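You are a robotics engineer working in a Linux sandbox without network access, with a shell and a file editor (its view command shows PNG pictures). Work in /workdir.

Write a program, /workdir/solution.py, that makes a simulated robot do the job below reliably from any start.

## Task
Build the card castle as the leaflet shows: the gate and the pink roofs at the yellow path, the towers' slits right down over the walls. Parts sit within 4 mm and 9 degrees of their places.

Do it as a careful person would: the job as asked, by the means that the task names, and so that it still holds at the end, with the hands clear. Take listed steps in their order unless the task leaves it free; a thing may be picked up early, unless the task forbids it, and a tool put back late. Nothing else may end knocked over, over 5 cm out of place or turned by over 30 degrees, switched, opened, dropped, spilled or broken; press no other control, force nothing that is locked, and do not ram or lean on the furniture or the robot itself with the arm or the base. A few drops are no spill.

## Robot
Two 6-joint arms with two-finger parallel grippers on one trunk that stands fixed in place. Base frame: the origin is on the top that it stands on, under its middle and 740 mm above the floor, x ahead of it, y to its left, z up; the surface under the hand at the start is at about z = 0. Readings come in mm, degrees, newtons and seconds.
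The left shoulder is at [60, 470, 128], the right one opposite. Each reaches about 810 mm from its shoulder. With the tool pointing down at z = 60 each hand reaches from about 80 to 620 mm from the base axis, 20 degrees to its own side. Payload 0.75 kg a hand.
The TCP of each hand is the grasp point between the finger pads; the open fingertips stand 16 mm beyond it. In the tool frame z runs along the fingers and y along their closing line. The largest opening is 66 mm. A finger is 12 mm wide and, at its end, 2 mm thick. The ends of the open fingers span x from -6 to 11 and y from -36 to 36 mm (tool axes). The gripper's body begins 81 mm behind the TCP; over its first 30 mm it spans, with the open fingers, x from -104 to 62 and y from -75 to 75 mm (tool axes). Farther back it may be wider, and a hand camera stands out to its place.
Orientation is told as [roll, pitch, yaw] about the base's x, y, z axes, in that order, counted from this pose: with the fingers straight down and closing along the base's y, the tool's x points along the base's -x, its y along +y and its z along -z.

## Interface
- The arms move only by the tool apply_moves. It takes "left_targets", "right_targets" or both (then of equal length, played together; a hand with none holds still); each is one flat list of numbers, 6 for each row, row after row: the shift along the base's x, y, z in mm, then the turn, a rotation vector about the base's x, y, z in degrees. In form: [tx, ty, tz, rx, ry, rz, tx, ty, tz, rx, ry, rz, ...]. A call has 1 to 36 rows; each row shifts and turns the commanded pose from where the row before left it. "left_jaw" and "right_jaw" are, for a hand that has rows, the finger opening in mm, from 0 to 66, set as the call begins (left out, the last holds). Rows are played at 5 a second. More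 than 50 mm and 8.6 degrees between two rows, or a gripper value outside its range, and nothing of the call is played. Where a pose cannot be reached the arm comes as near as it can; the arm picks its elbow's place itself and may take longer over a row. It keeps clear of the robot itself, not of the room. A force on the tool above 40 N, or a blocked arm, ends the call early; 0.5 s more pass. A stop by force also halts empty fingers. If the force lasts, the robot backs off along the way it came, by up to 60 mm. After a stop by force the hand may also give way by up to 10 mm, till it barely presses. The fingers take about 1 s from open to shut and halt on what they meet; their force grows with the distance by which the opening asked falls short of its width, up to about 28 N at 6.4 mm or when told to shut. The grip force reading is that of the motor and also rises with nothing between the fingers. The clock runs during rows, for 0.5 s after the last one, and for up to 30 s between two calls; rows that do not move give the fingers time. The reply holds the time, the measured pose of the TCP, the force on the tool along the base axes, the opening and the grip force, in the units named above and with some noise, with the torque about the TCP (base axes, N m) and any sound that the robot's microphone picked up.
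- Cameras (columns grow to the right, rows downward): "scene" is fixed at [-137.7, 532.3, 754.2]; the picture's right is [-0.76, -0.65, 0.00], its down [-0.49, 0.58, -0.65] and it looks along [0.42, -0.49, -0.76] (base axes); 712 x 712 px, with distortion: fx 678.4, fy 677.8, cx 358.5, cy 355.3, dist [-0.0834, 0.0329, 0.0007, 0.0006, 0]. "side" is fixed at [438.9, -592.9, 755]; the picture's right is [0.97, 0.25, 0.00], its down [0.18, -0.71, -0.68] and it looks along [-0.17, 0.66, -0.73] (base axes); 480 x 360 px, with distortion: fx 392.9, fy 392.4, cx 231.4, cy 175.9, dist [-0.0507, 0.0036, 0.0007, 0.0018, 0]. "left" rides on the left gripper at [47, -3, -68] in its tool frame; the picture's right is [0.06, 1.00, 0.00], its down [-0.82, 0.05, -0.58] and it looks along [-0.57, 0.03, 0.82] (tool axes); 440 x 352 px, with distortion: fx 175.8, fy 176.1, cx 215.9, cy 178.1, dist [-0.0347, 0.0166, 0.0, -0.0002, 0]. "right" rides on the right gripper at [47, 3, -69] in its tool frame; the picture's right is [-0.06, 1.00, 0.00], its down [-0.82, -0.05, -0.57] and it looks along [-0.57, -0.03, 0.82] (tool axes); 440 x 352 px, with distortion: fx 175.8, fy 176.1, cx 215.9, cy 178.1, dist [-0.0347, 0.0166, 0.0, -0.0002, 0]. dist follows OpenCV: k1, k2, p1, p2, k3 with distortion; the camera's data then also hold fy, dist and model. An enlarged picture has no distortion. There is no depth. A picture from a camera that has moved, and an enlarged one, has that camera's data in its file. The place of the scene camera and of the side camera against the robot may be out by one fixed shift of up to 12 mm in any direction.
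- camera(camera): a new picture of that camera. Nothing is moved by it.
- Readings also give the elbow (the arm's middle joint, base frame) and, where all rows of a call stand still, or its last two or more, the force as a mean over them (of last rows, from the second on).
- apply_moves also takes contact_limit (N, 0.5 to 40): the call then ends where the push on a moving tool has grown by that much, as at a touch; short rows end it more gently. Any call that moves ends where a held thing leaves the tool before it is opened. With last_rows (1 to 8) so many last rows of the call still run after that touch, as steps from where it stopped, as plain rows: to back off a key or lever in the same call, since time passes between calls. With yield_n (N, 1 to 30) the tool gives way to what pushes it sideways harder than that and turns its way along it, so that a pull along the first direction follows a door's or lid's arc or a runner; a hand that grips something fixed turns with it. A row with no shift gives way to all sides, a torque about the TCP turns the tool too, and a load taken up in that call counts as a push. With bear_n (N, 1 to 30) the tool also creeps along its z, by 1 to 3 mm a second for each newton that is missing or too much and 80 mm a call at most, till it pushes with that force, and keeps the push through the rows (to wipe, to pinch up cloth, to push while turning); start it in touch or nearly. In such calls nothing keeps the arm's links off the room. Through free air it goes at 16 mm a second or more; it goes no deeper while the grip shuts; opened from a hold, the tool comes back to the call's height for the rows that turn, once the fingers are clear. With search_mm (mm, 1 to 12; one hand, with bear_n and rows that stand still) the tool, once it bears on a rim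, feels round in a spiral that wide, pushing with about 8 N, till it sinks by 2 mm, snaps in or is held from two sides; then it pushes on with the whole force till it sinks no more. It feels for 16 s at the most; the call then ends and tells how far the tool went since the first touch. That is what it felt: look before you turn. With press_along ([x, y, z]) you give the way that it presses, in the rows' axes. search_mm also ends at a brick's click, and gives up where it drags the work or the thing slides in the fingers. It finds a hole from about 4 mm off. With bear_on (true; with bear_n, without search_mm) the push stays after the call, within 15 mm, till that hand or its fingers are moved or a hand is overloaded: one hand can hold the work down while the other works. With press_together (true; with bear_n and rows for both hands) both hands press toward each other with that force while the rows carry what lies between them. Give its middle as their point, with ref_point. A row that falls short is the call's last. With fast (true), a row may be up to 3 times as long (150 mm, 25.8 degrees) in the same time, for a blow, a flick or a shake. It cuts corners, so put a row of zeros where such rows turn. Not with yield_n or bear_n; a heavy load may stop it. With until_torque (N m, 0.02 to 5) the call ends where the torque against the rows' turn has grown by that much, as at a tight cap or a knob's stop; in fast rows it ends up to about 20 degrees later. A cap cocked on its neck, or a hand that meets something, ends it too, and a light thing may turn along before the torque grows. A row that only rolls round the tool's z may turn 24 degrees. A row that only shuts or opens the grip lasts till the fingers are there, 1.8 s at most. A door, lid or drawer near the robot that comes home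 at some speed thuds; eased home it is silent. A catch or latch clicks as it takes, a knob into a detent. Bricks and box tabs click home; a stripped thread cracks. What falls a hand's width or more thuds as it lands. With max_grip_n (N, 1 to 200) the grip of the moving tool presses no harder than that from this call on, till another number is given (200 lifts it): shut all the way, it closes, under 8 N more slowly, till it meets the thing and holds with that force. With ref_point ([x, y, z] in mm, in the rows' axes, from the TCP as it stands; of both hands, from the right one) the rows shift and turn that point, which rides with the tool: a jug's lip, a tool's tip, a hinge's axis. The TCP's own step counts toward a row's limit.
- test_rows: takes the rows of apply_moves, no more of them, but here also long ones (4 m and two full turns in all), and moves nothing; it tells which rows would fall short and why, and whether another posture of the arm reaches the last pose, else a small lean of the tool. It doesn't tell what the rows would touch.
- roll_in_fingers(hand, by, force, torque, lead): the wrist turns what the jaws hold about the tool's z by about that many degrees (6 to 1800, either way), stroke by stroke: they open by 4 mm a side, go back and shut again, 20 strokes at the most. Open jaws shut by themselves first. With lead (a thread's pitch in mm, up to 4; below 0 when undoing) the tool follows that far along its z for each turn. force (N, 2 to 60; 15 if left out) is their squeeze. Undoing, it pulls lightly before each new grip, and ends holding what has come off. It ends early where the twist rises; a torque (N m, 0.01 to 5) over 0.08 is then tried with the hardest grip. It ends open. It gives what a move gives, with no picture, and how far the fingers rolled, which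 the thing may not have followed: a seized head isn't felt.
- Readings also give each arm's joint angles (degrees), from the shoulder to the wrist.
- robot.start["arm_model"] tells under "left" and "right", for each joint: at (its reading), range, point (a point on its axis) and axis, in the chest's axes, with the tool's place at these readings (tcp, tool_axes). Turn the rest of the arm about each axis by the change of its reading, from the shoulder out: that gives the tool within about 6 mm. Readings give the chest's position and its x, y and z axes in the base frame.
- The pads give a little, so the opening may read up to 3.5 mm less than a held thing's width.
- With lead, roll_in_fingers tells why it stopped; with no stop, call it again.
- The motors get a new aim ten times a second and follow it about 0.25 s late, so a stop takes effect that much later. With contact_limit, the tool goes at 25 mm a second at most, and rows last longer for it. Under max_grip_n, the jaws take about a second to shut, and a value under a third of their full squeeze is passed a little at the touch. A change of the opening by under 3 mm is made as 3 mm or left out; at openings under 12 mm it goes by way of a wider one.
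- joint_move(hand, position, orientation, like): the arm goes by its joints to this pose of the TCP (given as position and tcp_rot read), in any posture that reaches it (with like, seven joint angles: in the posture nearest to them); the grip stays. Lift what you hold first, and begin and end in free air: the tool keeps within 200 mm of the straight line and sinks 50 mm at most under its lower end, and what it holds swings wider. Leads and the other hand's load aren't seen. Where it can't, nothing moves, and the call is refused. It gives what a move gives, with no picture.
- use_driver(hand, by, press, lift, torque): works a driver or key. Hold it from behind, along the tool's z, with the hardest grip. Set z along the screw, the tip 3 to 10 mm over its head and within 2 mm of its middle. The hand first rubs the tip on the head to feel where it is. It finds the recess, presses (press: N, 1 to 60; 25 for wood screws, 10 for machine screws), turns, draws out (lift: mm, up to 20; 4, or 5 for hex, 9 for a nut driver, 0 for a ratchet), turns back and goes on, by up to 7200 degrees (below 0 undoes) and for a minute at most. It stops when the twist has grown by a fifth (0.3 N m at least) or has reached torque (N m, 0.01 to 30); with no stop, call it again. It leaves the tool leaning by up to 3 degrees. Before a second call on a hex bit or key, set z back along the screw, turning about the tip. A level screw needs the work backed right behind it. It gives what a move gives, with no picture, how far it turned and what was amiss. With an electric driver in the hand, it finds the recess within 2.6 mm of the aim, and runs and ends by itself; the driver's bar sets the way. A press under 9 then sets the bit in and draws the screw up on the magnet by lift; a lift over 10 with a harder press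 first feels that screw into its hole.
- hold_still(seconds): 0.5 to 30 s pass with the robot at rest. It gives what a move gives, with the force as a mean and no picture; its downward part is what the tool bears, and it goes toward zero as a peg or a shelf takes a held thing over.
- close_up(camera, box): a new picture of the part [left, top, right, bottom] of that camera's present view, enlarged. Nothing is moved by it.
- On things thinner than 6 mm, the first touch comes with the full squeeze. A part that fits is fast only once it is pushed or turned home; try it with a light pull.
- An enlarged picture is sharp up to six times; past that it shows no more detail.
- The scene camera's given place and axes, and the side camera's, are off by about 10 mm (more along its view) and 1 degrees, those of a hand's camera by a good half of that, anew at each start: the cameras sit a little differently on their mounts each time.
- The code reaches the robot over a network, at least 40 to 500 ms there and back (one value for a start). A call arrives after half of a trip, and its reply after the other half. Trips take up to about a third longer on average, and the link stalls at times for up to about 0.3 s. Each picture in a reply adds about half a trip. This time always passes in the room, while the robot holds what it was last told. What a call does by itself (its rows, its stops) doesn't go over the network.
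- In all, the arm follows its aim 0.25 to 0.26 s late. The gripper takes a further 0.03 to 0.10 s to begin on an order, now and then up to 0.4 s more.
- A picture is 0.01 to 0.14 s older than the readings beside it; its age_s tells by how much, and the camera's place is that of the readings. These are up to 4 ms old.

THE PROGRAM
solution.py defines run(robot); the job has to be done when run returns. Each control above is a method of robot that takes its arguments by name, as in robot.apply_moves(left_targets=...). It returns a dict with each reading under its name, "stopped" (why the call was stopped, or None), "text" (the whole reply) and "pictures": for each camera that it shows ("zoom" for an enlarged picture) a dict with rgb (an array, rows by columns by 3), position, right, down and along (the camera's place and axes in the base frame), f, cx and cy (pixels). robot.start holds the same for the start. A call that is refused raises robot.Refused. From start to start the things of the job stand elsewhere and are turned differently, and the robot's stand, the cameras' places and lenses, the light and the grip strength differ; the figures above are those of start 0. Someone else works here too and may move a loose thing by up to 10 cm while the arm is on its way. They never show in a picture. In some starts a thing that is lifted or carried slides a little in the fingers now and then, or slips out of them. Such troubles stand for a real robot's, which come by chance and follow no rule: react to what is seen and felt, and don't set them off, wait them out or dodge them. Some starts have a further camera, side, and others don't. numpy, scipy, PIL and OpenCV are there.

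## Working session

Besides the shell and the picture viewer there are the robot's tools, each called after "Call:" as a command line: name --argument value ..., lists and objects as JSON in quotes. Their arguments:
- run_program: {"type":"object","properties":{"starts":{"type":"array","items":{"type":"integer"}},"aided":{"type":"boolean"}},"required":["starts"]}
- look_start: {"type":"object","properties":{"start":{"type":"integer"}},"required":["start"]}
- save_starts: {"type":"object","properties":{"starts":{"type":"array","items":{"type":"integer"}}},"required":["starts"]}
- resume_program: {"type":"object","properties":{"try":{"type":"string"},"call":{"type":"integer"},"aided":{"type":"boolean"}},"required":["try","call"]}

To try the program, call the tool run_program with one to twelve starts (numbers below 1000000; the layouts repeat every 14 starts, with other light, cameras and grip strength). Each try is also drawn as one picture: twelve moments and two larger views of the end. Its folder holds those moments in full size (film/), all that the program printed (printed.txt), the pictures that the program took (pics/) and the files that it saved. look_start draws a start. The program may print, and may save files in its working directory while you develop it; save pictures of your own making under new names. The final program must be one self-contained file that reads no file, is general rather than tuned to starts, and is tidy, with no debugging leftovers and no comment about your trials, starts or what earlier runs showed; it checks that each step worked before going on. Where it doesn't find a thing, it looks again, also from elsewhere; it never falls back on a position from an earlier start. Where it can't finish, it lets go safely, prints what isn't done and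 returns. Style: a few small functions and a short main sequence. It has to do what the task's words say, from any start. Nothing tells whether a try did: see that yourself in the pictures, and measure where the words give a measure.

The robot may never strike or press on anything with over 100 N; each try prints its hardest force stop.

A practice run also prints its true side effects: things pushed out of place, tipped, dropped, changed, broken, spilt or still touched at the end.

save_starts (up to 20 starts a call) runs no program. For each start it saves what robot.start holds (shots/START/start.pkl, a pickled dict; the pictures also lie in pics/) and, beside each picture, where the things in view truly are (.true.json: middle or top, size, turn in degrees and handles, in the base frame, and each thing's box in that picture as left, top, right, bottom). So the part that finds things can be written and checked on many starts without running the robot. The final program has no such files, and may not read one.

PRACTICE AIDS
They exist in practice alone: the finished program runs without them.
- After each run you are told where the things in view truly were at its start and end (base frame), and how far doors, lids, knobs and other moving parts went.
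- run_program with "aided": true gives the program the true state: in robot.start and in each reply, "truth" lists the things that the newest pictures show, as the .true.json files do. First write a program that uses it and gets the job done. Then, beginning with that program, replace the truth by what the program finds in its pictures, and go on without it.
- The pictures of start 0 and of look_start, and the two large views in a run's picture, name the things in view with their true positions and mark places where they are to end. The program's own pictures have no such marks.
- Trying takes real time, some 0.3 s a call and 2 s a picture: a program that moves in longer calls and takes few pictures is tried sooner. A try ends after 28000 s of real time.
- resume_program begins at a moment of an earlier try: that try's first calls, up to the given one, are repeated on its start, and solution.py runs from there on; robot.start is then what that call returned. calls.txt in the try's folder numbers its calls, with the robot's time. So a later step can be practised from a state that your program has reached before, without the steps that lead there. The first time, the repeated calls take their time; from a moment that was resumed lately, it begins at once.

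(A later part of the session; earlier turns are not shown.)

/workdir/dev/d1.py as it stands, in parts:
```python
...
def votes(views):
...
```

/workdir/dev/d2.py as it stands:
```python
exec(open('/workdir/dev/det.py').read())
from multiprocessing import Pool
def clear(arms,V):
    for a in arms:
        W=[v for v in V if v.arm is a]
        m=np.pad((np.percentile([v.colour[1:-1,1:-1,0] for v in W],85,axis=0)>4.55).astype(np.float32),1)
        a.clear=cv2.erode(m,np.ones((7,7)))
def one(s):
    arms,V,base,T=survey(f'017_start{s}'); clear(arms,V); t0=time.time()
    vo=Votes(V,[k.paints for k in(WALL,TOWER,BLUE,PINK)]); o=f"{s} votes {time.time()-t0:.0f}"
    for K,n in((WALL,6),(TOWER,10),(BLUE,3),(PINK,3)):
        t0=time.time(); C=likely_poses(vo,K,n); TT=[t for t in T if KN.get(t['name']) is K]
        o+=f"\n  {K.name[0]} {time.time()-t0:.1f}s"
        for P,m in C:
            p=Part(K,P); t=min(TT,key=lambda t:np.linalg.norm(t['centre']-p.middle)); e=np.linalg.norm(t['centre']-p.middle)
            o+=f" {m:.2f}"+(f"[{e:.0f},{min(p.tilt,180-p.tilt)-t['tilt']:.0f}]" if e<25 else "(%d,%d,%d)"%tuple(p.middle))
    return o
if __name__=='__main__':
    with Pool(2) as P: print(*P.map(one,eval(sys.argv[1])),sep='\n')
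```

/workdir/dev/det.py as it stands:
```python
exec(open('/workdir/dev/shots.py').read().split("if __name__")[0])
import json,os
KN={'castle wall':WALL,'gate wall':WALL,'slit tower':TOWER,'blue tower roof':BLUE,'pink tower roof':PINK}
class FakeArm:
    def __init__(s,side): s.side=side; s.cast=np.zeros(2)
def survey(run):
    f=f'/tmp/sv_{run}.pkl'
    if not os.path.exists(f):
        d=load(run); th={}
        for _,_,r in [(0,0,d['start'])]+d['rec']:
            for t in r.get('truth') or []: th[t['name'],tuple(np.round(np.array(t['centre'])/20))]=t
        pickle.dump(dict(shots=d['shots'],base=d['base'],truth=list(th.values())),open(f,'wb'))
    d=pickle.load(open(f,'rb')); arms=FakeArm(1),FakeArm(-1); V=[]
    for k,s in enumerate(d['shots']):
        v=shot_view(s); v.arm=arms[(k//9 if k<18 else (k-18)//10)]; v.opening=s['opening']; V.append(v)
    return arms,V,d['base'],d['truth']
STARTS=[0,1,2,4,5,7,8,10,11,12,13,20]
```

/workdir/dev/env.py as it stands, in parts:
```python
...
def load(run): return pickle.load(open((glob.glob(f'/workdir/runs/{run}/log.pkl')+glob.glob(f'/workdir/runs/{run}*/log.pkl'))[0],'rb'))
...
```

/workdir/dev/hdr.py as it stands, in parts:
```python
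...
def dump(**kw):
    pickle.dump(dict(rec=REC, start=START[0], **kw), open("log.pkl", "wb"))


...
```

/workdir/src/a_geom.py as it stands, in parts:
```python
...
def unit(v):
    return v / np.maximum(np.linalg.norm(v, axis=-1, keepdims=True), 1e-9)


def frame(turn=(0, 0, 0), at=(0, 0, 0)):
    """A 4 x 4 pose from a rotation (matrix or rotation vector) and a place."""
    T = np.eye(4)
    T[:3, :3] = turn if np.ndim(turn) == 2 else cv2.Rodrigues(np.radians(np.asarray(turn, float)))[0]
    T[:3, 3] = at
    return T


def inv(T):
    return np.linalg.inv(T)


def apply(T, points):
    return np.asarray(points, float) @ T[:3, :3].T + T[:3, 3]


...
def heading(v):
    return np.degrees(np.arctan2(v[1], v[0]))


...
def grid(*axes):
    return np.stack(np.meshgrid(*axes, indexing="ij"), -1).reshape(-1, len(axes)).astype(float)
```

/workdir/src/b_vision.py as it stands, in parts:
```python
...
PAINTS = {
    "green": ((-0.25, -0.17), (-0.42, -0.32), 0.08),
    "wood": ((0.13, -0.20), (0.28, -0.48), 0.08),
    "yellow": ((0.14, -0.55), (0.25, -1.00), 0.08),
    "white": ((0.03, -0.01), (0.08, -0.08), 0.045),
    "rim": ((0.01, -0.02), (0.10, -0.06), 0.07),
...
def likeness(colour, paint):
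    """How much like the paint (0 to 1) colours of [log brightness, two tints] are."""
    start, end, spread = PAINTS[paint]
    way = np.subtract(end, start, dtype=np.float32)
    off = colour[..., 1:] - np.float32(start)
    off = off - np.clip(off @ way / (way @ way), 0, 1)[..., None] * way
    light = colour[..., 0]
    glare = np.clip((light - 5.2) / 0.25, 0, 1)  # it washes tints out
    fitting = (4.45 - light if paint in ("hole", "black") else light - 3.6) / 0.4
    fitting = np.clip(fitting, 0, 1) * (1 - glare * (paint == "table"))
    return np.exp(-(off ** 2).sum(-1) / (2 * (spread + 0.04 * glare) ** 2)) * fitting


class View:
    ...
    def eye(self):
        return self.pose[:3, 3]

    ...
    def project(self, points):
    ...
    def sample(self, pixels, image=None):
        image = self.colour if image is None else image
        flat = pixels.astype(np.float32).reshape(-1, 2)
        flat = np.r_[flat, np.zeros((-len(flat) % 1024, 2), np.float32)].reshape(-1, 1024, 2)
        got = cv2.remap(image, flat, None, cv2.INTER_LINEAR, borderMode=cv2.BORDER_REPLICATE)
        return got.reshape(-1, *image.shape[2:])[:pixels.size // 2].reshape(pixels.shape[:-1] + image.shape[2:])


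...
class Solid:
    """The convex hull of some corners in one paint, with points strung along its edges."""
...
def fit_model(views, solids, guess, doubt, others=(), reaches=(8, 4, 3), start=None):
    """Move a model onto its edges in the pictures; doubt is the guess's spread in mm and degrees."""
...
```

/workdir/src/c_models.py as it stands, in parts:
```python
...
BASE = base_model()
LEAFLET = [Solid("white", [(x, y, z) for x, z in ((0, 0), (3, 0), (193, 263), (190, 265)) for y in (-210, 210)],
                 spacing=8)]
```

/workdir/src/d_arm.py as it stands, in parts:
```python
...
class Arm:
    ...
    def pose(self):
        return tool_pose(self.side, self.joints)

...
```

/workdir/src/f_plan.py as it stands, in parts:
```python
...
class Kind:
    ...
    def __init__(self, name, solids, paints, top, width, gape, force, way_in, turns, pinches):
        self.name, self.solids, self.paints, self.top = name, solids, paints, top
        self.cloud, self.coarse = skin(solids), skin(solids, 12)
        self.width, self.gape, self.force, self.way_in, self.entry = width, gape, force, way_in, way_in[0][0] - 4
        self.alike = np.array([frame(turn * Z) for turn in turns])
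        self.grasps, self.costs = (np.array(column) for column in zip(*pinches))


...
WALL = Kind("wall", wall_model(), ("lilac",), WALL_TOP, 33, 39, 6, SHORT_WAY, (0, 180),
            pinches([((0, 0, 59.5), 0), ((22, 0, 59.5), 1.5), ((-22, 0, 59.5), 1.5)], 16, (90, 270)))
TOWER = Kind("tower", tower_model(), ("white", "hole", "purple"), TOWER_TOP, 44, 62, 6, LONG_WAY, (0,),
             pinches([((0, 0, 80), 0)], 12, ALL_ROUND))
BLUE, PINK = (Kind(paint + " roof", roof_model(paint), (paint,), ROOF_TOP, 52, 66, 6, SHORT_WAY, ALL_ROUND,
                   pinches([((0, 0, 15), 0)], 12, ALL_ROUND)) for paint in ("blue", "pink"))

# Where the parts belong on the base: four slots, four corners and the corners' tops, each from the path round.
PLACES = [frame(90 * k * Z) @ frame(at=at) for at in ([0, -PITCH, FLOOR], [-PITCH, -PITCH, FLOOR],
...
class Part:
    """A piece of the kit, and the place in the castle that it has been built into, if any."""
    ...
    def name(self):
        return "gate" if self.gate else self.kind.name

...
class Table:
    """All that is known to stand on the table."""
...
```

View /tmp/a.png

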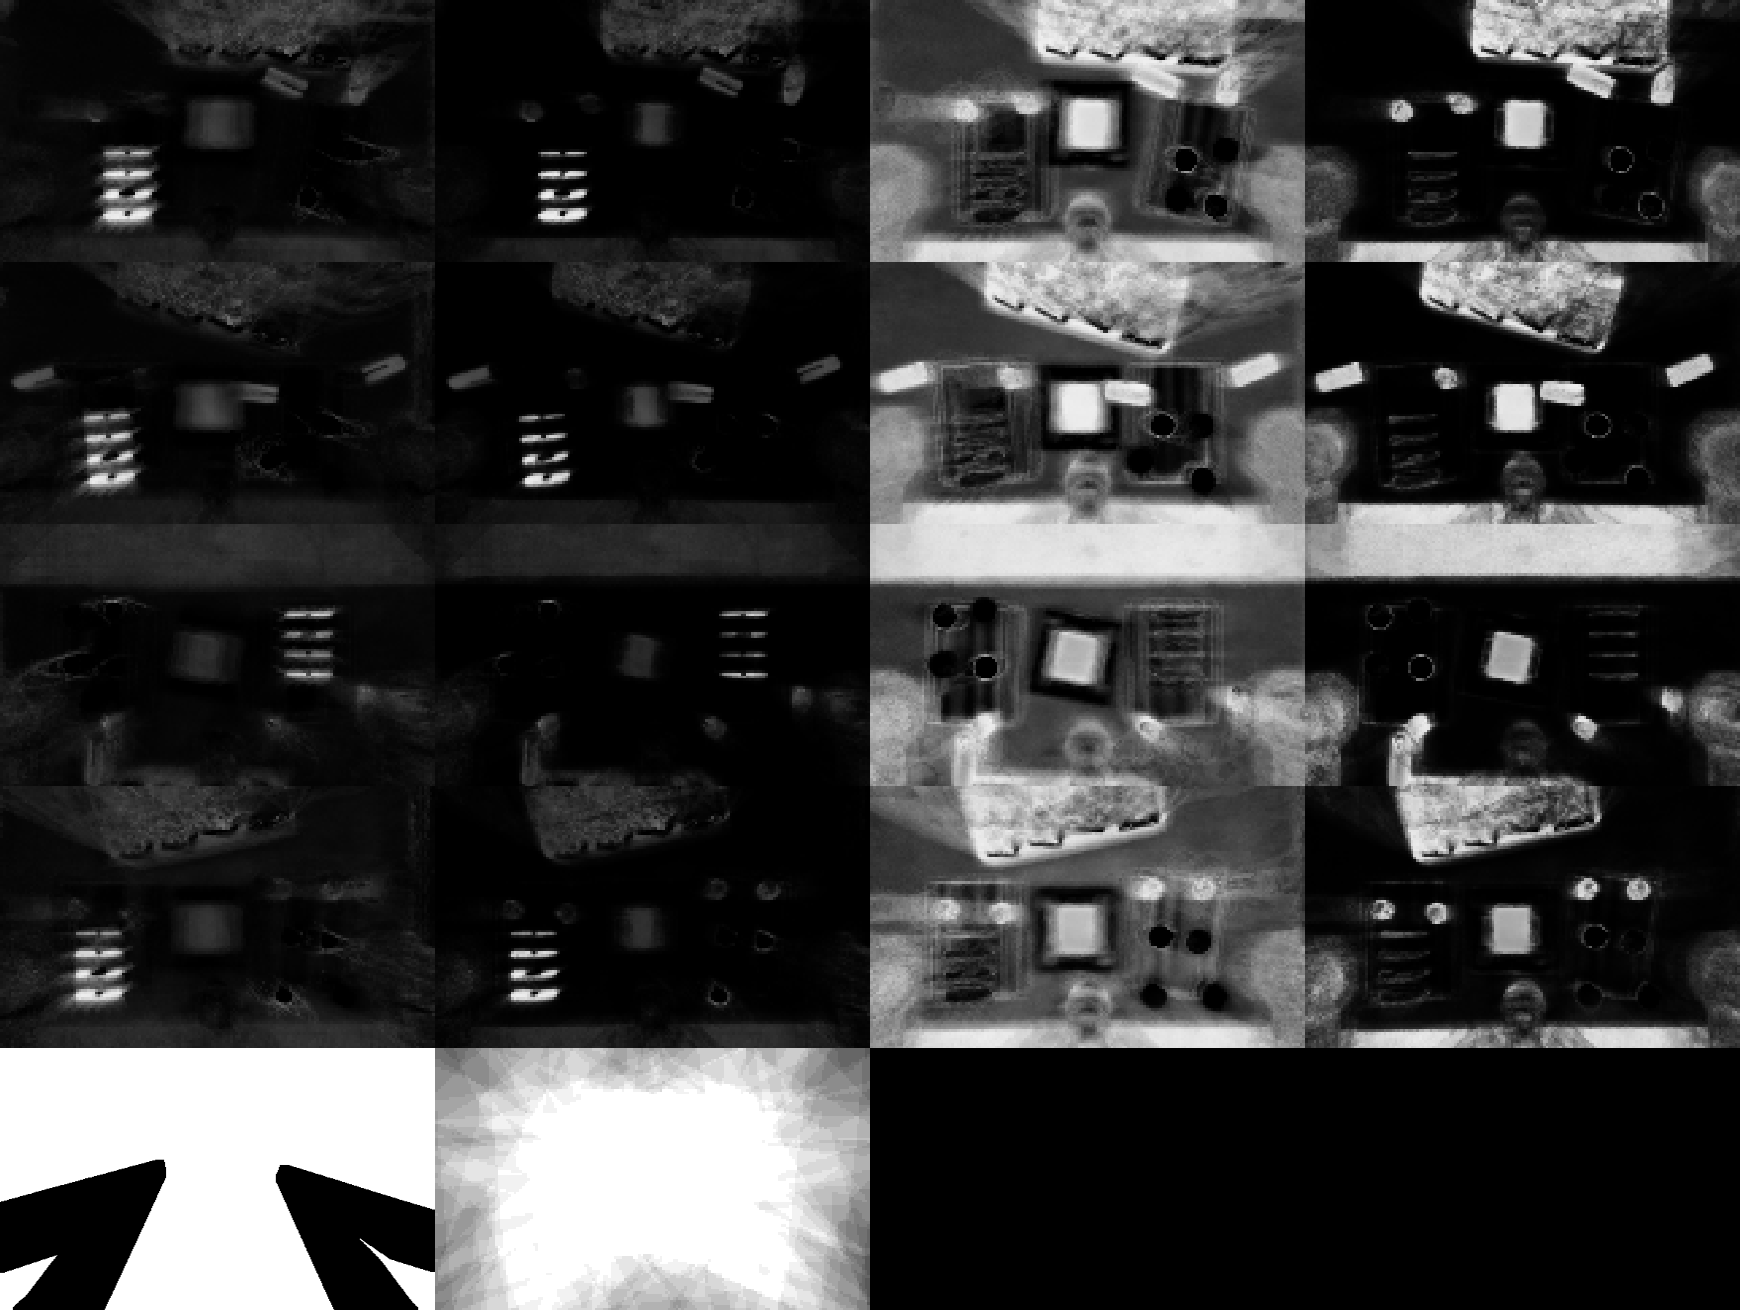

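```bash
cd /workdir; python3 - <<'EOF'
p='src/b_vision.py'; s=open(p).read()
s=s.replace('''    return np.exp(-(off ** 2).sum(-1) / (2 * (spread + 0.04 * glare) ** 2)) * fitting''','''    return np.exp(-(off ** 2).sum(-1) / (2 * (spread + 0.04 * glare * (paint != "lilac")) ** 2)) * fitting''')
open(p,'w').write(s)
p='src/c_models.py'; s=open(p).read()
s=s[:s.index('LEAFLET = [')]+'''LEAFLET = [Solid("white", [(x, y, z) for x, z in ((0, 0), (3, 0), (193, 263), (190, 265)) for y in (-210, 210)],
                 spacing=8)]
'''
open(p,'w').write(s)
EOF
cat > src/f_see.py <<'EOF'


# ---------------------------------------------------------------- finding everything on the table

class Votes:
    """For points in the room over the table, how well all pictures agree that there are certain paints."""

    CELL, LOW, SHAPE = 6.0, np.array([-138.0, -498, -6]), np.array([108, 167, 31])

    def __init__(self, views):
        cells = (grid(*map(np.arange, self.SHAPE)) * self.CELL + self.LOW).astype(np.float32)
        channels = [kind.paints for kind in KINDS] + [("table",)]
        sums = np.zeros((len(cells), len(channels) + 2), np.float32)
        for view in views:
            like = {paint: likeness(view.colour, paint) for paint in PAINTS}
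            *layers, bare, solid = (np.max([like[paint] for paint in paints], axis=0) for paints in
                                    channels + [("table", "wood", "green"), ("white", "lilac", "hole")])
            layers += [cv2.erode(bare * (1 - solid), np.ones((2, 2))), np.ones_like(bare)]
            ahead = np.flatnonzero(unit(cells - np.float32(view.eye)) @ np.float32(view.pose[:3, 2]) > 0.5)
            column, row = np.clip(view.project(cells[ahead]).round().astype(int), 0, view.size - 1).T
            sums[ahead] += (np.dstack(layers) * view.arm.clear[..., None])[row, column]
        *shares, empty = (sums[:, :-1] / (sums[:, -1:] + 1)).T.reshape(-1, *self.SHAPE)
        self.shares = {kind: share * np.exp(-6 * empty) for kind, share in zip(KINDS, shares)}
        self.cells, self.bare = cells.reshape(*self.SHAPE, 3), shares[-1][..., 1]

    def at(self, share, points):
        return map_coordinates(share, np.moveaxis((points - self.LOW) / self.CELL, -1, 0), order=1)


def probes(solids, count=130):
    """Points just inside a shape, points a little way outside it, and the outward direction at those."""
    corners = np.concatenate([solid.corners for solid in solids])
    planes = ConvexHull(corners).equations
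    points = np.random.default_rng(0).uniform(corners.min(0) - 12, corners.max(0) + 12, (20000, 3))
    heights = points @ planes[:, :3].T + planes[:, 3]
    out = heights.max(1)
    inside, outside = np.flatnonzero(np.abs(out + 3) < 3.5)[:count], np.flatnonzero(np.abs(out - 8) < 3)[:count]
    return points[inside], points[outside], planes[heights[outside].argmax(1), :3]


def likely_poses(votes, share, solids, poses, freedom, count, apart):
    """Starting from random poses, those at which a shape stands out best in the votes."""
    rng, (inside, outside, outward) = np.random.default_rng(0), probes(solids)
    middle = inside.mean(0)

    def merit(poses):
        inner, outer = (poses[:, None, :3, 3] + points @ np.swapaxes(poses[:, :3, :3], 1, 2)
                        for points in (inside, outside))
        open_air = poses[:, 2, :3] @ outward.T > -0.4
        return ((votes.at(share, inner) * (inner[..., 2] > -2)).mean(1)
                - (votes.at(share, outer) * open_air).sum(1) / open_air.sum(1))

    def leaders(poses, rivals):
        poses = poses[np.argsort(-merit(poses))[:1500]]
        middles, kept = poses[:, :3, :3] @ middle + poses[:, :3, 3], []
        for k in range(len(poses)):
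            if len(kept) < rivals * count and (np.linalg.norm(middles[kept] - middles[k], axis=1) < apart).sum() < rivals:
                kept.append(k)
        return poses[kept]

    for size in np.geomspace(1, 0.2, 10):
        best = leaders(poses, 4)
        poses = np.tile(best, (20, 1, 1))
        steps = rng.normal(0, size, (len(poses), 6)) * freedom * (np.arange(len(poses)) >= len(best))[:, None]
        poses[:, :3, 3] += poses[:, :3, :3] @ middle + steps[:, :3]
        poses[:, :3, :3] = Rotation.from_rotvec(steps[:, 3:], degrees=True).as_matrix() @ poses[:, :3, :3]
        poses[:, :3, 3] -= poses[:, :3, :3] @ middle
    best = leaders(poses, 1)
    log("   merits", merit(best))
    return best


def scattered(votes, share, top, count=5000):
    """Random poses, standing, lying or anyhow, with their middles where the votes stand out."""
    rng = np.random.default_rng(0)
    salience = np.clip(gaussian_filter(share, 1.2) - gaussian_filter(share, 5), 1e-6, None).ravel().astype(float) ** 2
    angles = rng.uniform(0, 360, (count, 3))
    angles[:, 1] = np.choose(rng.integers(0, 3, count), [0, 90, angles[:, 1]])
    poses = np.tile(np.eye(4), (count, 1, 1))
    poses[:, :3, :3] = Rotation.from_euler("ZXZ", angles, degrees=True).as_matrix()
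    poses[:, :3, 3] = rng.choice(votes.cells.reshape(-1, 3), count, p=salience / salience.sum())
    return poses @ frame(at=-top / 2 * Z)
EOF
sed -i 's/^# Where the parts belong on the base/KINDS = WALL, TOWER, BLUE, PINK\n\n&/' src/f_plan.py
python3 - <<'EOF'
p='/workdir/dev/d2.py'; s=open(p).read()
s=s.replace("vo=Votes(V,[k.paints for k in(WALL,TOWER,BLUE,PINK)]);","vo=getvotes(s,V);").replace("C=likely_poses(vo,K,n);","C=likely_poses(vo,vo.shares[K],K.solids,scattered(vo,vo.shares[K],K.top),[6,6,6,10,10,10],n,K.width*.9); C=zip(C,LOG[-1][1]);")
s=s.replace("def one(s)","""LOG=[]
def log(*a): LOG.append(a)
def getvotes(s,V):
    f=f'/tmp/vo_{s}.pkl'
    if os.path.exists(f):
        vo=Votes.__new__(Votes); sh,vo.cells,vo.bare=pickle.load(open(f,'rb')); vo.shares=dict(zip(KINDS,sh))
    else:
        vo=Votes(V); pickle.dump(([vo.shares[k] for k in KINDS],vo.cells,vo.bare),open(f,'wb'))
    return vo
def one(s)""")
open(p,'w').write(s)
EOF
rm -f /tmp/vo_*; time OMP_NUM_THREADS=1 python3 dev/d2.py "[0,1,2,7,10,12]"
```

```text
0 votes 11
  w 0.7s 0.31[4,9] 0.29[9,6] 0.21(351,-289,54) 0.21(349,-237,55) 0.21(263,-288,27) 0.17(-100,152,87)
  t 0.9s 0.51[3,1] 0.50(-85,465,151) 0.49[4,-0] 0.47[5,0] 0.46(455,-131,154) 0.45(-92,210,154) 0.43(189,-46,22) 0.43(250,-54,22) 0.40[3,2] 0.36(455,246,47)
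  b 0.5s 0.62[5,-0] 0.60[6,9]
  p 0.5s 0.66[5,16] 0.64[5,3]
1 votes 10
  w 0.6s 0.55[11,44] 0.51[6,13] 0.43[16,28] 0.43(16,181,68) 0.38(-7,221,31) 0.38(-6,177,28)
  t 0.9s 0.52[6,1] 0.48(237,-7,20) 0.47(420,63,135) 0.47(395,-8,153) 0.46[7,5] 0.46[12,-13] 0.45[9,-2] 0.45(459,-472,147) 0.44(174,-1,19) 0.41(204,-30,19)
  b 0.6s 0.55[5,6] 0.48[6,12]
  p 0.5s 0.62[6,6] 0.59[5,14]
2 votes 13
  w 0.5s 0.59[13,55] 0.52[6,18] 0.41(0,197,54) 0.40(13,222,71) 0.38[11,40] 0.37(77,235,21)
  t 0.8s 0.56[8,3] 0.52[10,-7] 0.52[8,4] 0.47[9,1] 0.45(391,26,152) 0.45(194,-25,26) 0.44(389,105,145) 0.43(384,131,107) 0.41(138,-27,21) 0.37(406,-113,152)
  b 0.5s 0.63[7,5] 0.50[13,11]
  p 0.5s 0.58[11,11] 0.57[10,16]
7 votes 13
  w 0.6s 0.33[9,13] 0.30[9,24] 0.23(151,-174,54) 0.23(147,-236,36) 0.20(282,-236,49) 0.20(143,-203,10)
  t 0.9s 0.47(453,-138,150) 0.45[7,7] 0.43[7,2] 0.37(152,30,19) 0.37[9,1] 0.36(216,15,22) 0.35(-113,155,154) 0.34(482,-186,148) 0.34(482,-303,92) 0.31(39,231,91)
  b 0.6s 0.55[9,3] 0.54[11,16]
  p 0.7s 0.65[8,1] 0.61[5,14]
10 votes 13
  w 0.4s 0.56[11,47] 0.42(51,199,68) 0.40[8,23] 0.40(29,195,32) 0.39(36,253,35) 0.34(22,230,16)
  t 0.7s 0.50[9,3] 0.50[8,2] 0.49(185,-8,32) 0.48[8,2] 0.48(150,-5,20) 0.42[11,4] 0.41(451,74,132) 0.38(218,-88,56) 0.38(437,31,151) 0.35(415,-283,111)
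  b 0.4s 0.58[5,7] 0.52[6,12]
  p 0.6s 0.59[9,12] 0.55[10,-10]
12 votes 13
  w 0.7s 0.51[11,43] 0.42[6,12] 0.39[22,28] 0.38(6,207,50) 0.36(-17,254,20) 0.35(13,241,70)
  t 0.8s 0.57[8,-3] 0.53[6,-2] 0.52[8,-3] 0.49[9,2] 0.48(128,21,23) 0.45(194,-53,62) 0.45(469,160,114) 0.44(160,50,20) 0.43(458,-470,152) 0.43(454,196,66)
  b 0.4s 0.56[5,15] 0.53[8,17]
  p 0.4s 0.62[4,7] 0.60[7,5]
real	0m49.682s
user	1m28.341s
sys	0m4.668s
```

```bash
cd /workdir; python3 - <<'EOF'
p='src/f_see.py'; s=open(p).read()
s=s.replace("self.CELL, -1, 0), order=1)","self.CELL, -1, 0), order=1, mode=\"nearest\")")
a=s.index('def scattered')
s=s[:a]+'''def scattered(votes, share, top, tilts, count=4000):
    """Random poses with one of the tilts, whose middles lie where the votes stand out."""
    rng = np.random.default_rng(0)
    salience = np.clip(gaussian_filter(share, 1.2) - gaussian_filter(share, 5), 1e-6, None).ravel().astype(float) ** 2
    angles = np.c_[rng.uniform(0, 360, count), rng.choice(tilts, count), rng.uniform(0, 360, count)]
    poses = np.tile(np.eye(4), (count, 1, 1))
    poses[:, :3, :3] = Rotation.from_euler("ZXZ", angles, degrees=True).as_matrix()
    poses[:, :3, 3] = rng.choice(votes.cells.reshape(-1, 3), count, p=salience / salience.sum())
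    return poses @ frame(at=-top / 2 * Z)


def views_of(views, point, count=6):
    """The nearest views that show a point."""
    showing = [view for view in views if (point - view.eye) @ view.pose[:3, 2] > 0
               and view.sample(view.project(point + 25 * np.r_[np.eye(3), -np.eye(3)]), view.arm.clear).mean() > 0.8]
    return sorted(showing, key=lambda view: np.linalg.norm(point - view.eye))[:count]


def find_leaflet(votes, views):
    """The leaflet's pose, or None."""
    poses = np.array([frame(turn * Z) @ frame(at=[far, aside, 0]) for turn, far, aside in
                      grid(np.r_[-30:31:6, 150:211:6], np.arange(50, 480, 12), np.arange(-200, 201, 50))])
    poses = likely_poses(votes, votes.shares[TOWER], LEAFLET, poses, [8, 20, 0, 0, 0, 3], 4, 60)
    fits = [fit_model(views_of(views, pose[:3, 3], 12), LEAFLET, pose, [20, 40, 1, 0.5, 0.5, 5], reaches=(14, 14, 8, 4))
            for pose in poses]
    log("leaflet", *[(apply(f.pose, [96, 0, 0])[:2].round(), round(heading(f.pose[:, 0])), round(f.share, 2), int(f.count)) for f in fits])
    fit = max(fits, key=lambda fit: fit.count * fit.share)
    return fit.pose if fit.share > 0.3 else None


def confirm(table, views, kind, pose):
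    """Fit a part to the pictures from a rough pose, whichever way round it lies."""
    views, scenery = views_of(views, apply(pose, kind.top / 2 * Z)), table.scenery()
    fit = fit_model(views, kind.solids, pose, [10, 10, 10, 15, 15, 15], scenery, (10, 6, 4))
    if fit.share > 0.3:
        fits = [fit_model(views, kind.solids, fit.pose @ flip, [4, 4, 4, 8, 8, 8], scenery, (4,)) for flip in kind.flips]
        fit = max(fits, key=lambda fit: fit.count * fit.share)
        fit = fit_model(views, kind.solids, fit.pose, [6, 6, 6, 15, 15, 15], scenery, (6, 4, 3))
    return fit
EOF
python3 - <<'EOF'
p='/workdir/src/f_plan.py'; s=open(p).read()
s=s.replace('''        self.grasps, self.costs = (''','''        self.flips = [frame(at=top / 2 * Z) @ frame(flip * X) @ frame(turn * Z, -top / 2 * Z)
                      for flip in (0, 180) for turn in range(0, 360, 45 if len(turns) == 1 else 360)]
        self.grasps, self.costs = (''')
open(p,'w').write(s)
p='/workdir/dev/d2.py'; s=open(p).read()
a=s.index("    for K,n in"); b=s.index("    return o")
s=s[:a]+'''    t0=time.time(); L=find_leaflet(vo,V); o+=f" {time.time()-t0:.1f} {LOG[-2][1]} {LOG[-1][1:]} {[(t['centre'],t['yaw']) for t in T if t['name']=='castle leaflet']}".replace('array','').replace('np.float64','')
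    tb=Table(); tb.base=base
    if L is not None: vo.shares[TOWER]=vo.shares[TOWER]*(apply(inv(L),vo.cells)@[.81,0,-.58]<-4)
    for K,n,tilts,fr in((BLUE,3,[0],0),(PINK,3,[0],0),(WALL,6,[0],0),(TOWER,8,[0,90,90,60],10)):
        t0=time.time(); C=likely_poses(vo,vo.shares[K],K.solids,scattered(vo,vo.shares[K],K.top,tilts),[6,6,6,fr,fr,10],n,K.width*.9); C=zip(C,LOG[-1][1]); TT=[t for t in T if KN.get(t['name']) is K]
        o+=f"\\n  {K.name[0]}"
        for P,m in C:
            f=confirm(tb,V,K,P); p=Part(K,f.pose); t=min(TT,key=lambda t:np.linalg.norm(t['centre']-p.middle)); e=np.linalg.norm(t['centre']-p.middle)
            o+=f" {m:.2f}/{f.share:.2f}/{f.count}"+(f"[{e:.0f},{p.tilt-t['tilt']:.0f}]" if e<15 else "(%d,%d,%d)"%tuple(p.middle))
            if f.share>.55: tb.parts.append(p)
        o+=f" {time.time()-t0:.0f}s"
'''+s[b:]
open(p,'w').write(s)
EOF
time OMP_NUM_THREADS=1 python3 dev/d2.py "[0,1,2,7,10,12]"
```

```text
  File "<stdin>", line 4
    s=s[:a]+'''def scattered(votes, share, top, tilts, count=4000):
            ^
SyntaxError: unterminated triple-quoted string literal (detected at line 42)
multiprocessing.pool.RemoteTraceback: 
"""
Traceback (most recent call last):
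  File "/workdir/dev/d2.py", line 20, in one
    t0=time.time(); L=find_leaflet(vo,V); o+=f" {time.time()-t0:.1f} {LOG[-2][1]} {LOG[-1][1:]} {[(t['centre'],t['yaw']) for t in T if t['name']=='castle leaflet']}".replace('array','').replace('np.float64','')
                      ^^^^^^^^^^^^
NameError: name 'find_leaflet' is not defined
"""

The above exception was the direct cause of the following exception:

Traceback (most recent call last):
  File "/workdir/dev/d2.py", line 33, in <module>
    with Pool(2) as P: print(*P.map(one,eval(sys.argv[1])),sep='\n')
                              ~~~~~^^^^^^^^^^^^^^^^^^^^^^^
NameError: name 'find_leaflet' is not defined

real	0m4.999s
user	0m6.761s
sys	0m0.611s
```

```bash
cd /workdir; sed -i 's/self.CELL, -1, 0), order=1)/self.CELL, -1, 0), order=1, mode="nearest")/; /^def scattered/,$d' src/f_see.py; cat >> src/f_see.py <<'EOF'
def scattered(votes, share, top, tilts, count=4000):
    """Random poses with one of the tilts, whose middles lie where the votes stand out."""
    rng = np.random.default_rng(0)
    salience = np.clip(gaussian_filter(share, 1.2) - gaussian_filter(share, 5), 1e-6, None).ravel().astype(float) ** 2
    angles = np.c_[rng.uniform(0, 360, count), rng.choice(tilts, count), rng.uniform(0, 360, count)]
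    poses = np.tile(np.eye(4), (count, 1, 1))
    poses[:, :3, :3] = Rotation.from_euler("ZXZ", angles, degrees=True).as_matrix()
    poses[:, :3, 3] = rng.choice(votes.cells.reshape(-1, 3), count, p=salience / salience.sum())
    return poses @ frame(at=-top / 2 * Z)


def views_of(views, point, count=6):
    """The nearest views that show a point."""
    showing = [view for view in views if (point - view.eye) @ view.pose[:3, 2] > 0
               and view.sample(view.project(point + 25 * np.r_[np.eye(3), -np.eye(3)]), view.arm.clear).mean() > 0.8]
    return sorted(showing, key=lambda view: np.linalg.norm(point - view.eye))[:count]


def find_leaflet(votes, views):
    """The leaflet's pose, or None."""
    poses = np.array([frame(turn * Z) @ frame(at=[far, aside, 0]) for turn, far, aside in
                      grid(np.r_[-30:31:6, 150:211:6], np.arange(50, 480, 12), np.arange(-200, 201, 50))])
    poses = likely_poses(votes, votes.shares[TOWER], LEAFLET, poses, [8, 20, 0, 0, 0, 3], 4, 60)
    fits = [fit_model(views_of(views, pose[:3, 3], 12), LEAFLET, pose, [20, 40, 1, 0.5, 0.5, 5], reaches=(14, 14, 8, 4))
            for pose in poses]
    log("leaflet", *[(apply(f.pose, [96, 0, 0])[:2].round(), round(heading(f.pose[:, 0])), round(f.share, 2), int(f.count)) for f in fits])
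    fit = max(fits, key=lambda fit: fit.count * fit.share)
    return fit.pose if fit.share > 0.3 else None


def confirm(table, views, kind, pose):
    """Fit a part to the pictures from a rough pose, whichever way round it lies."""
    views, scenery = views_of(views, apply(pose, kind.top / 2 * Z)), table.scenery()
    fit = fit_model(views, kind.solids, pose, [10, 10, 10, 15, 15, 15], scenery, (10, 6, 4))
    if fit.share > 0.3:
        fits = [fit_model(views, kind.solids, fit.pose @ flip, [4, 4, 4, 8, 8, 8], scenery, (4,)) for flip in kind.flips]
        fit = max(fits, key=lambda fit: fit.count * fit.share)
        fit = fit_model(views, kind.solids, fit.pose, [6, 6, 6, 15, 15, 15], scenery, (6, 4, 3))
    return fit
EOF
time OMP_NUM_THREADS=1 python3 dev/d2.py "[0,1,2,7,10,12]"
```

```text
0 votes 0 1.7 [0.11 0.1  0.1  0.09] ((([-238.,   73.]), -156, (0.22), 259), (([-382.,   76.]), -160, (0.16), 185), (([-287.,  111.]), 161, (0.15), 184), (([-459.,   91.]), 159, (0.13), 151)) [([-171.0, 109.0, 133.0], 93.0)]
  b 0.62/0.91/287[5,2] 0.59/0.85/224[3,1] 1s
  p 0.66/0.88/271[5,2] 0.64/0.91/271[4,1] 1s
  w 0.28/0.58/202[5,3] 0.27/0.71/285[2,1] 0.25/0.66/255[3,0] 0.21/0.27/66(352,-290,48) 0.19/0.46/105(260,-284,40) 0.17/0.28/84(260,-229,40) 1s
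  t 0.52/0.80/265[2,0] 0.49/0.78/373[4,0] 0.44/0.79/300[4,0] 0.43/0.27/78(189,-50,18) 0.42/0.70/153(252,-50,13) 0.40/0.86/279[3,0] 0.35/0.37/97(115,293,89) 0.31/0.22/34(-145,-76,133) 7s
1 votes 0 2.0 [0.16 0.15 0.13 0.12] ((([ 454., -115.]), -11, (0.23), 205), (([ 390., -127.]), 13, (0.12), 77), (([ 512., -122.]), -22, (0.14), 108), (([ 601., -119.]), -32, (0.12), 63)) [([443.0, -105.0, 133.0], -94.0)]
  b 0.55/0.80/267[5,2] 0.46/0.78/204[4,1] 1s
  p 0.61/0.95/232[5,3] 0.57/0.76/282[4,1] 1s
  w 0.40/0.75/360[4,1] 0.33/0.68/352[5,6] 0.29/0.61/171[3,175] 0.26/0.54/164(97,225,40) 0.23/0.39/84(102,216,67) 0.21/0.14/49(35,175,34) 3s
  t 0.53/0.78/285[3,0] 0.52/0.88/364[4,-1] 0.47/0.28/88(174,-1,16) 0.46/0.83/295[3,0] 0.44/0.66/154(241,-5,9) 0.43/0.76/362[4,0] 0.39/0.46/87(204,24,22) 0.37/0.22/86(428,66,133) 9s
2 votes 0 1.9 [0.15 0.13 0.13 0.11] ((([443., -51.]), 7, (0.63), 569), (([372., -43.]), -28, (0.12), 101), (([ 402., -104.]), -38, (0.1), 79), (([ 444., -155.]), -20, (0.1), 80)) [([438.0, -56.0, 133.0], -83.0)]
  b 0.63/0.75/308[4,2] 0.49/0.80/216[5,1] 1s
  p 0.57/0.99/223[5,1] 0.54/0.86/268[5,1] 1s
  w 0.40/0.71/344[4,1] 0.39/0.56/226[11,6] 0.32/0.71/328[5,7] 0.26/0.27/87(29,212,53) 0.26/0.34/38(136,235,39) 0.25/0.38/140(94,207,65) 2s
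  t 0.56/0.79/417[4,0] 0.55/0.97/511[6,-1] 0.52/0.79/259[6,0] 0.47/0.80/347[6,1] 0.43/0.18/58(169,-46,23) 0.40/0.16/116(383,105,130) 0.40/0.73/166(198,-21,19) 0.27/0.20/79(198,-54,20) 7s
7 votes 0 2.4 [0.11 0.1  0.1  0.1 ] ((([-204.,   70.]), 175, (0.33), 445), (([-320.,   57.]), 180, (0.15), 207), (([-557.,   44.]), 180, (0.13), 153), (([-208.,   62.]), 178, (0.38), 494)) [([-195.0, 66.0, 133.0], 88.0)]
  b 0.55/0.93/264[7,4] 0.52/0.88/214[8,3] 1s
  p 0.65/0.82/264[7,2] 0.60/0.90/246[6,2] 1s
  w 0.29/0.57/171[7,175] 0.27/0.60/278[8,3] 0.20/0.29/97(149,-172,40) 0.20/0.29/72(285,-228,43) 0.19/0.17/27(149,-236,42) 0.17/0.28/68(283,-165,40) 2s
  t 0.45/0.80/406[7,0] 0.45/0.79/355[6,0] 0.39/0.60/155(151,34,9) 0.37/0.87/270[6,0] 0.37/0.63/148(219,23,9) 0.35/0.79/333[7,0] 0.35/0.27/54(20,249,27) 0.31/0.53/115(190,59,19) 5s
10 votes 0 1.9 [0.16 0.13 0.12 0.12] ((([ 457., -100.]), -7, (0.69), 545), (([383., -68.]), -22, (0.12), 93), (([ 501., -102.]), -28, (0.16), 137), (([ 376., -169.]), -2, (0.31), 264)) [([461.0, -93.0, 133.0], -96.0)]
  b 0.58/0.82/239[6,0] 0.50/0.81/204[6,1] 1s
  p 0.58/0.85/227[7,2] 0.55/0.75/323[6,-2] 1s
  w 0.34/0.76/217[4,2] 0.33/0.65/286[3,3] 0.30/0.62/243[2,1] 0.23/0.54/117(135,235,44) 0.20/0.19/18(40,238,29) 0.18/0.25/36(34,212,17) 2s
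  t 0.51/0.96/639[5,0] 0.51/0.85/336[4,1] 0.50/0.80/292[7,0] 0.49/0.20/47(183,-3,22) 0.47/0.27/102(152,-10,20) 0.42/0.80/385[3,0] 0.39/0.26/96(219,-89,49) 0.33/0.15/98(416,63,87) 6s
12 votes 0 1.1 [0.17 0.12 0.11 0.1 ] ((([427.,   0.]), -16, (0.6), 506), (([602.,  27.]), 27, (0.14), 79), (([283., -72.]), 34, (0.12), 100), (([319.,  -2.]), 14, (0.07), 63)) [([432.0, 4.0, 133.0], -105.0)]
  b 0.55/0.74/295[5,1] 0.50/0.77/239[5,1] 1s
  p 0.58/0.84/321[4,0] 0.58/0.92/261[6,3] 1s
  w 0.34/0.64/230[3,2] 0.30/0.65/285[5,7] 0.28/0.52/229[6,5] 0.23/0.79/230[3,2] 0.22/0.39/89(93,278,42) 0.19/0.36/39[9,9] 2s
  t 0.59/0.76/413[4,30] 0.54/0.94/418[2,-0] 0.50/0.53/73(162,21,15) 0.49/0.54/188(119,20,4) 0.49/0.83/339[3,0] 0.44/0.30/152(195,-50,52) 0.35/0.23/127(444,164,132) 0.33/0.15/87(388,111,84) 5s
real	0m41.229s
user	1m16.538s
sys	0m2.137s
```

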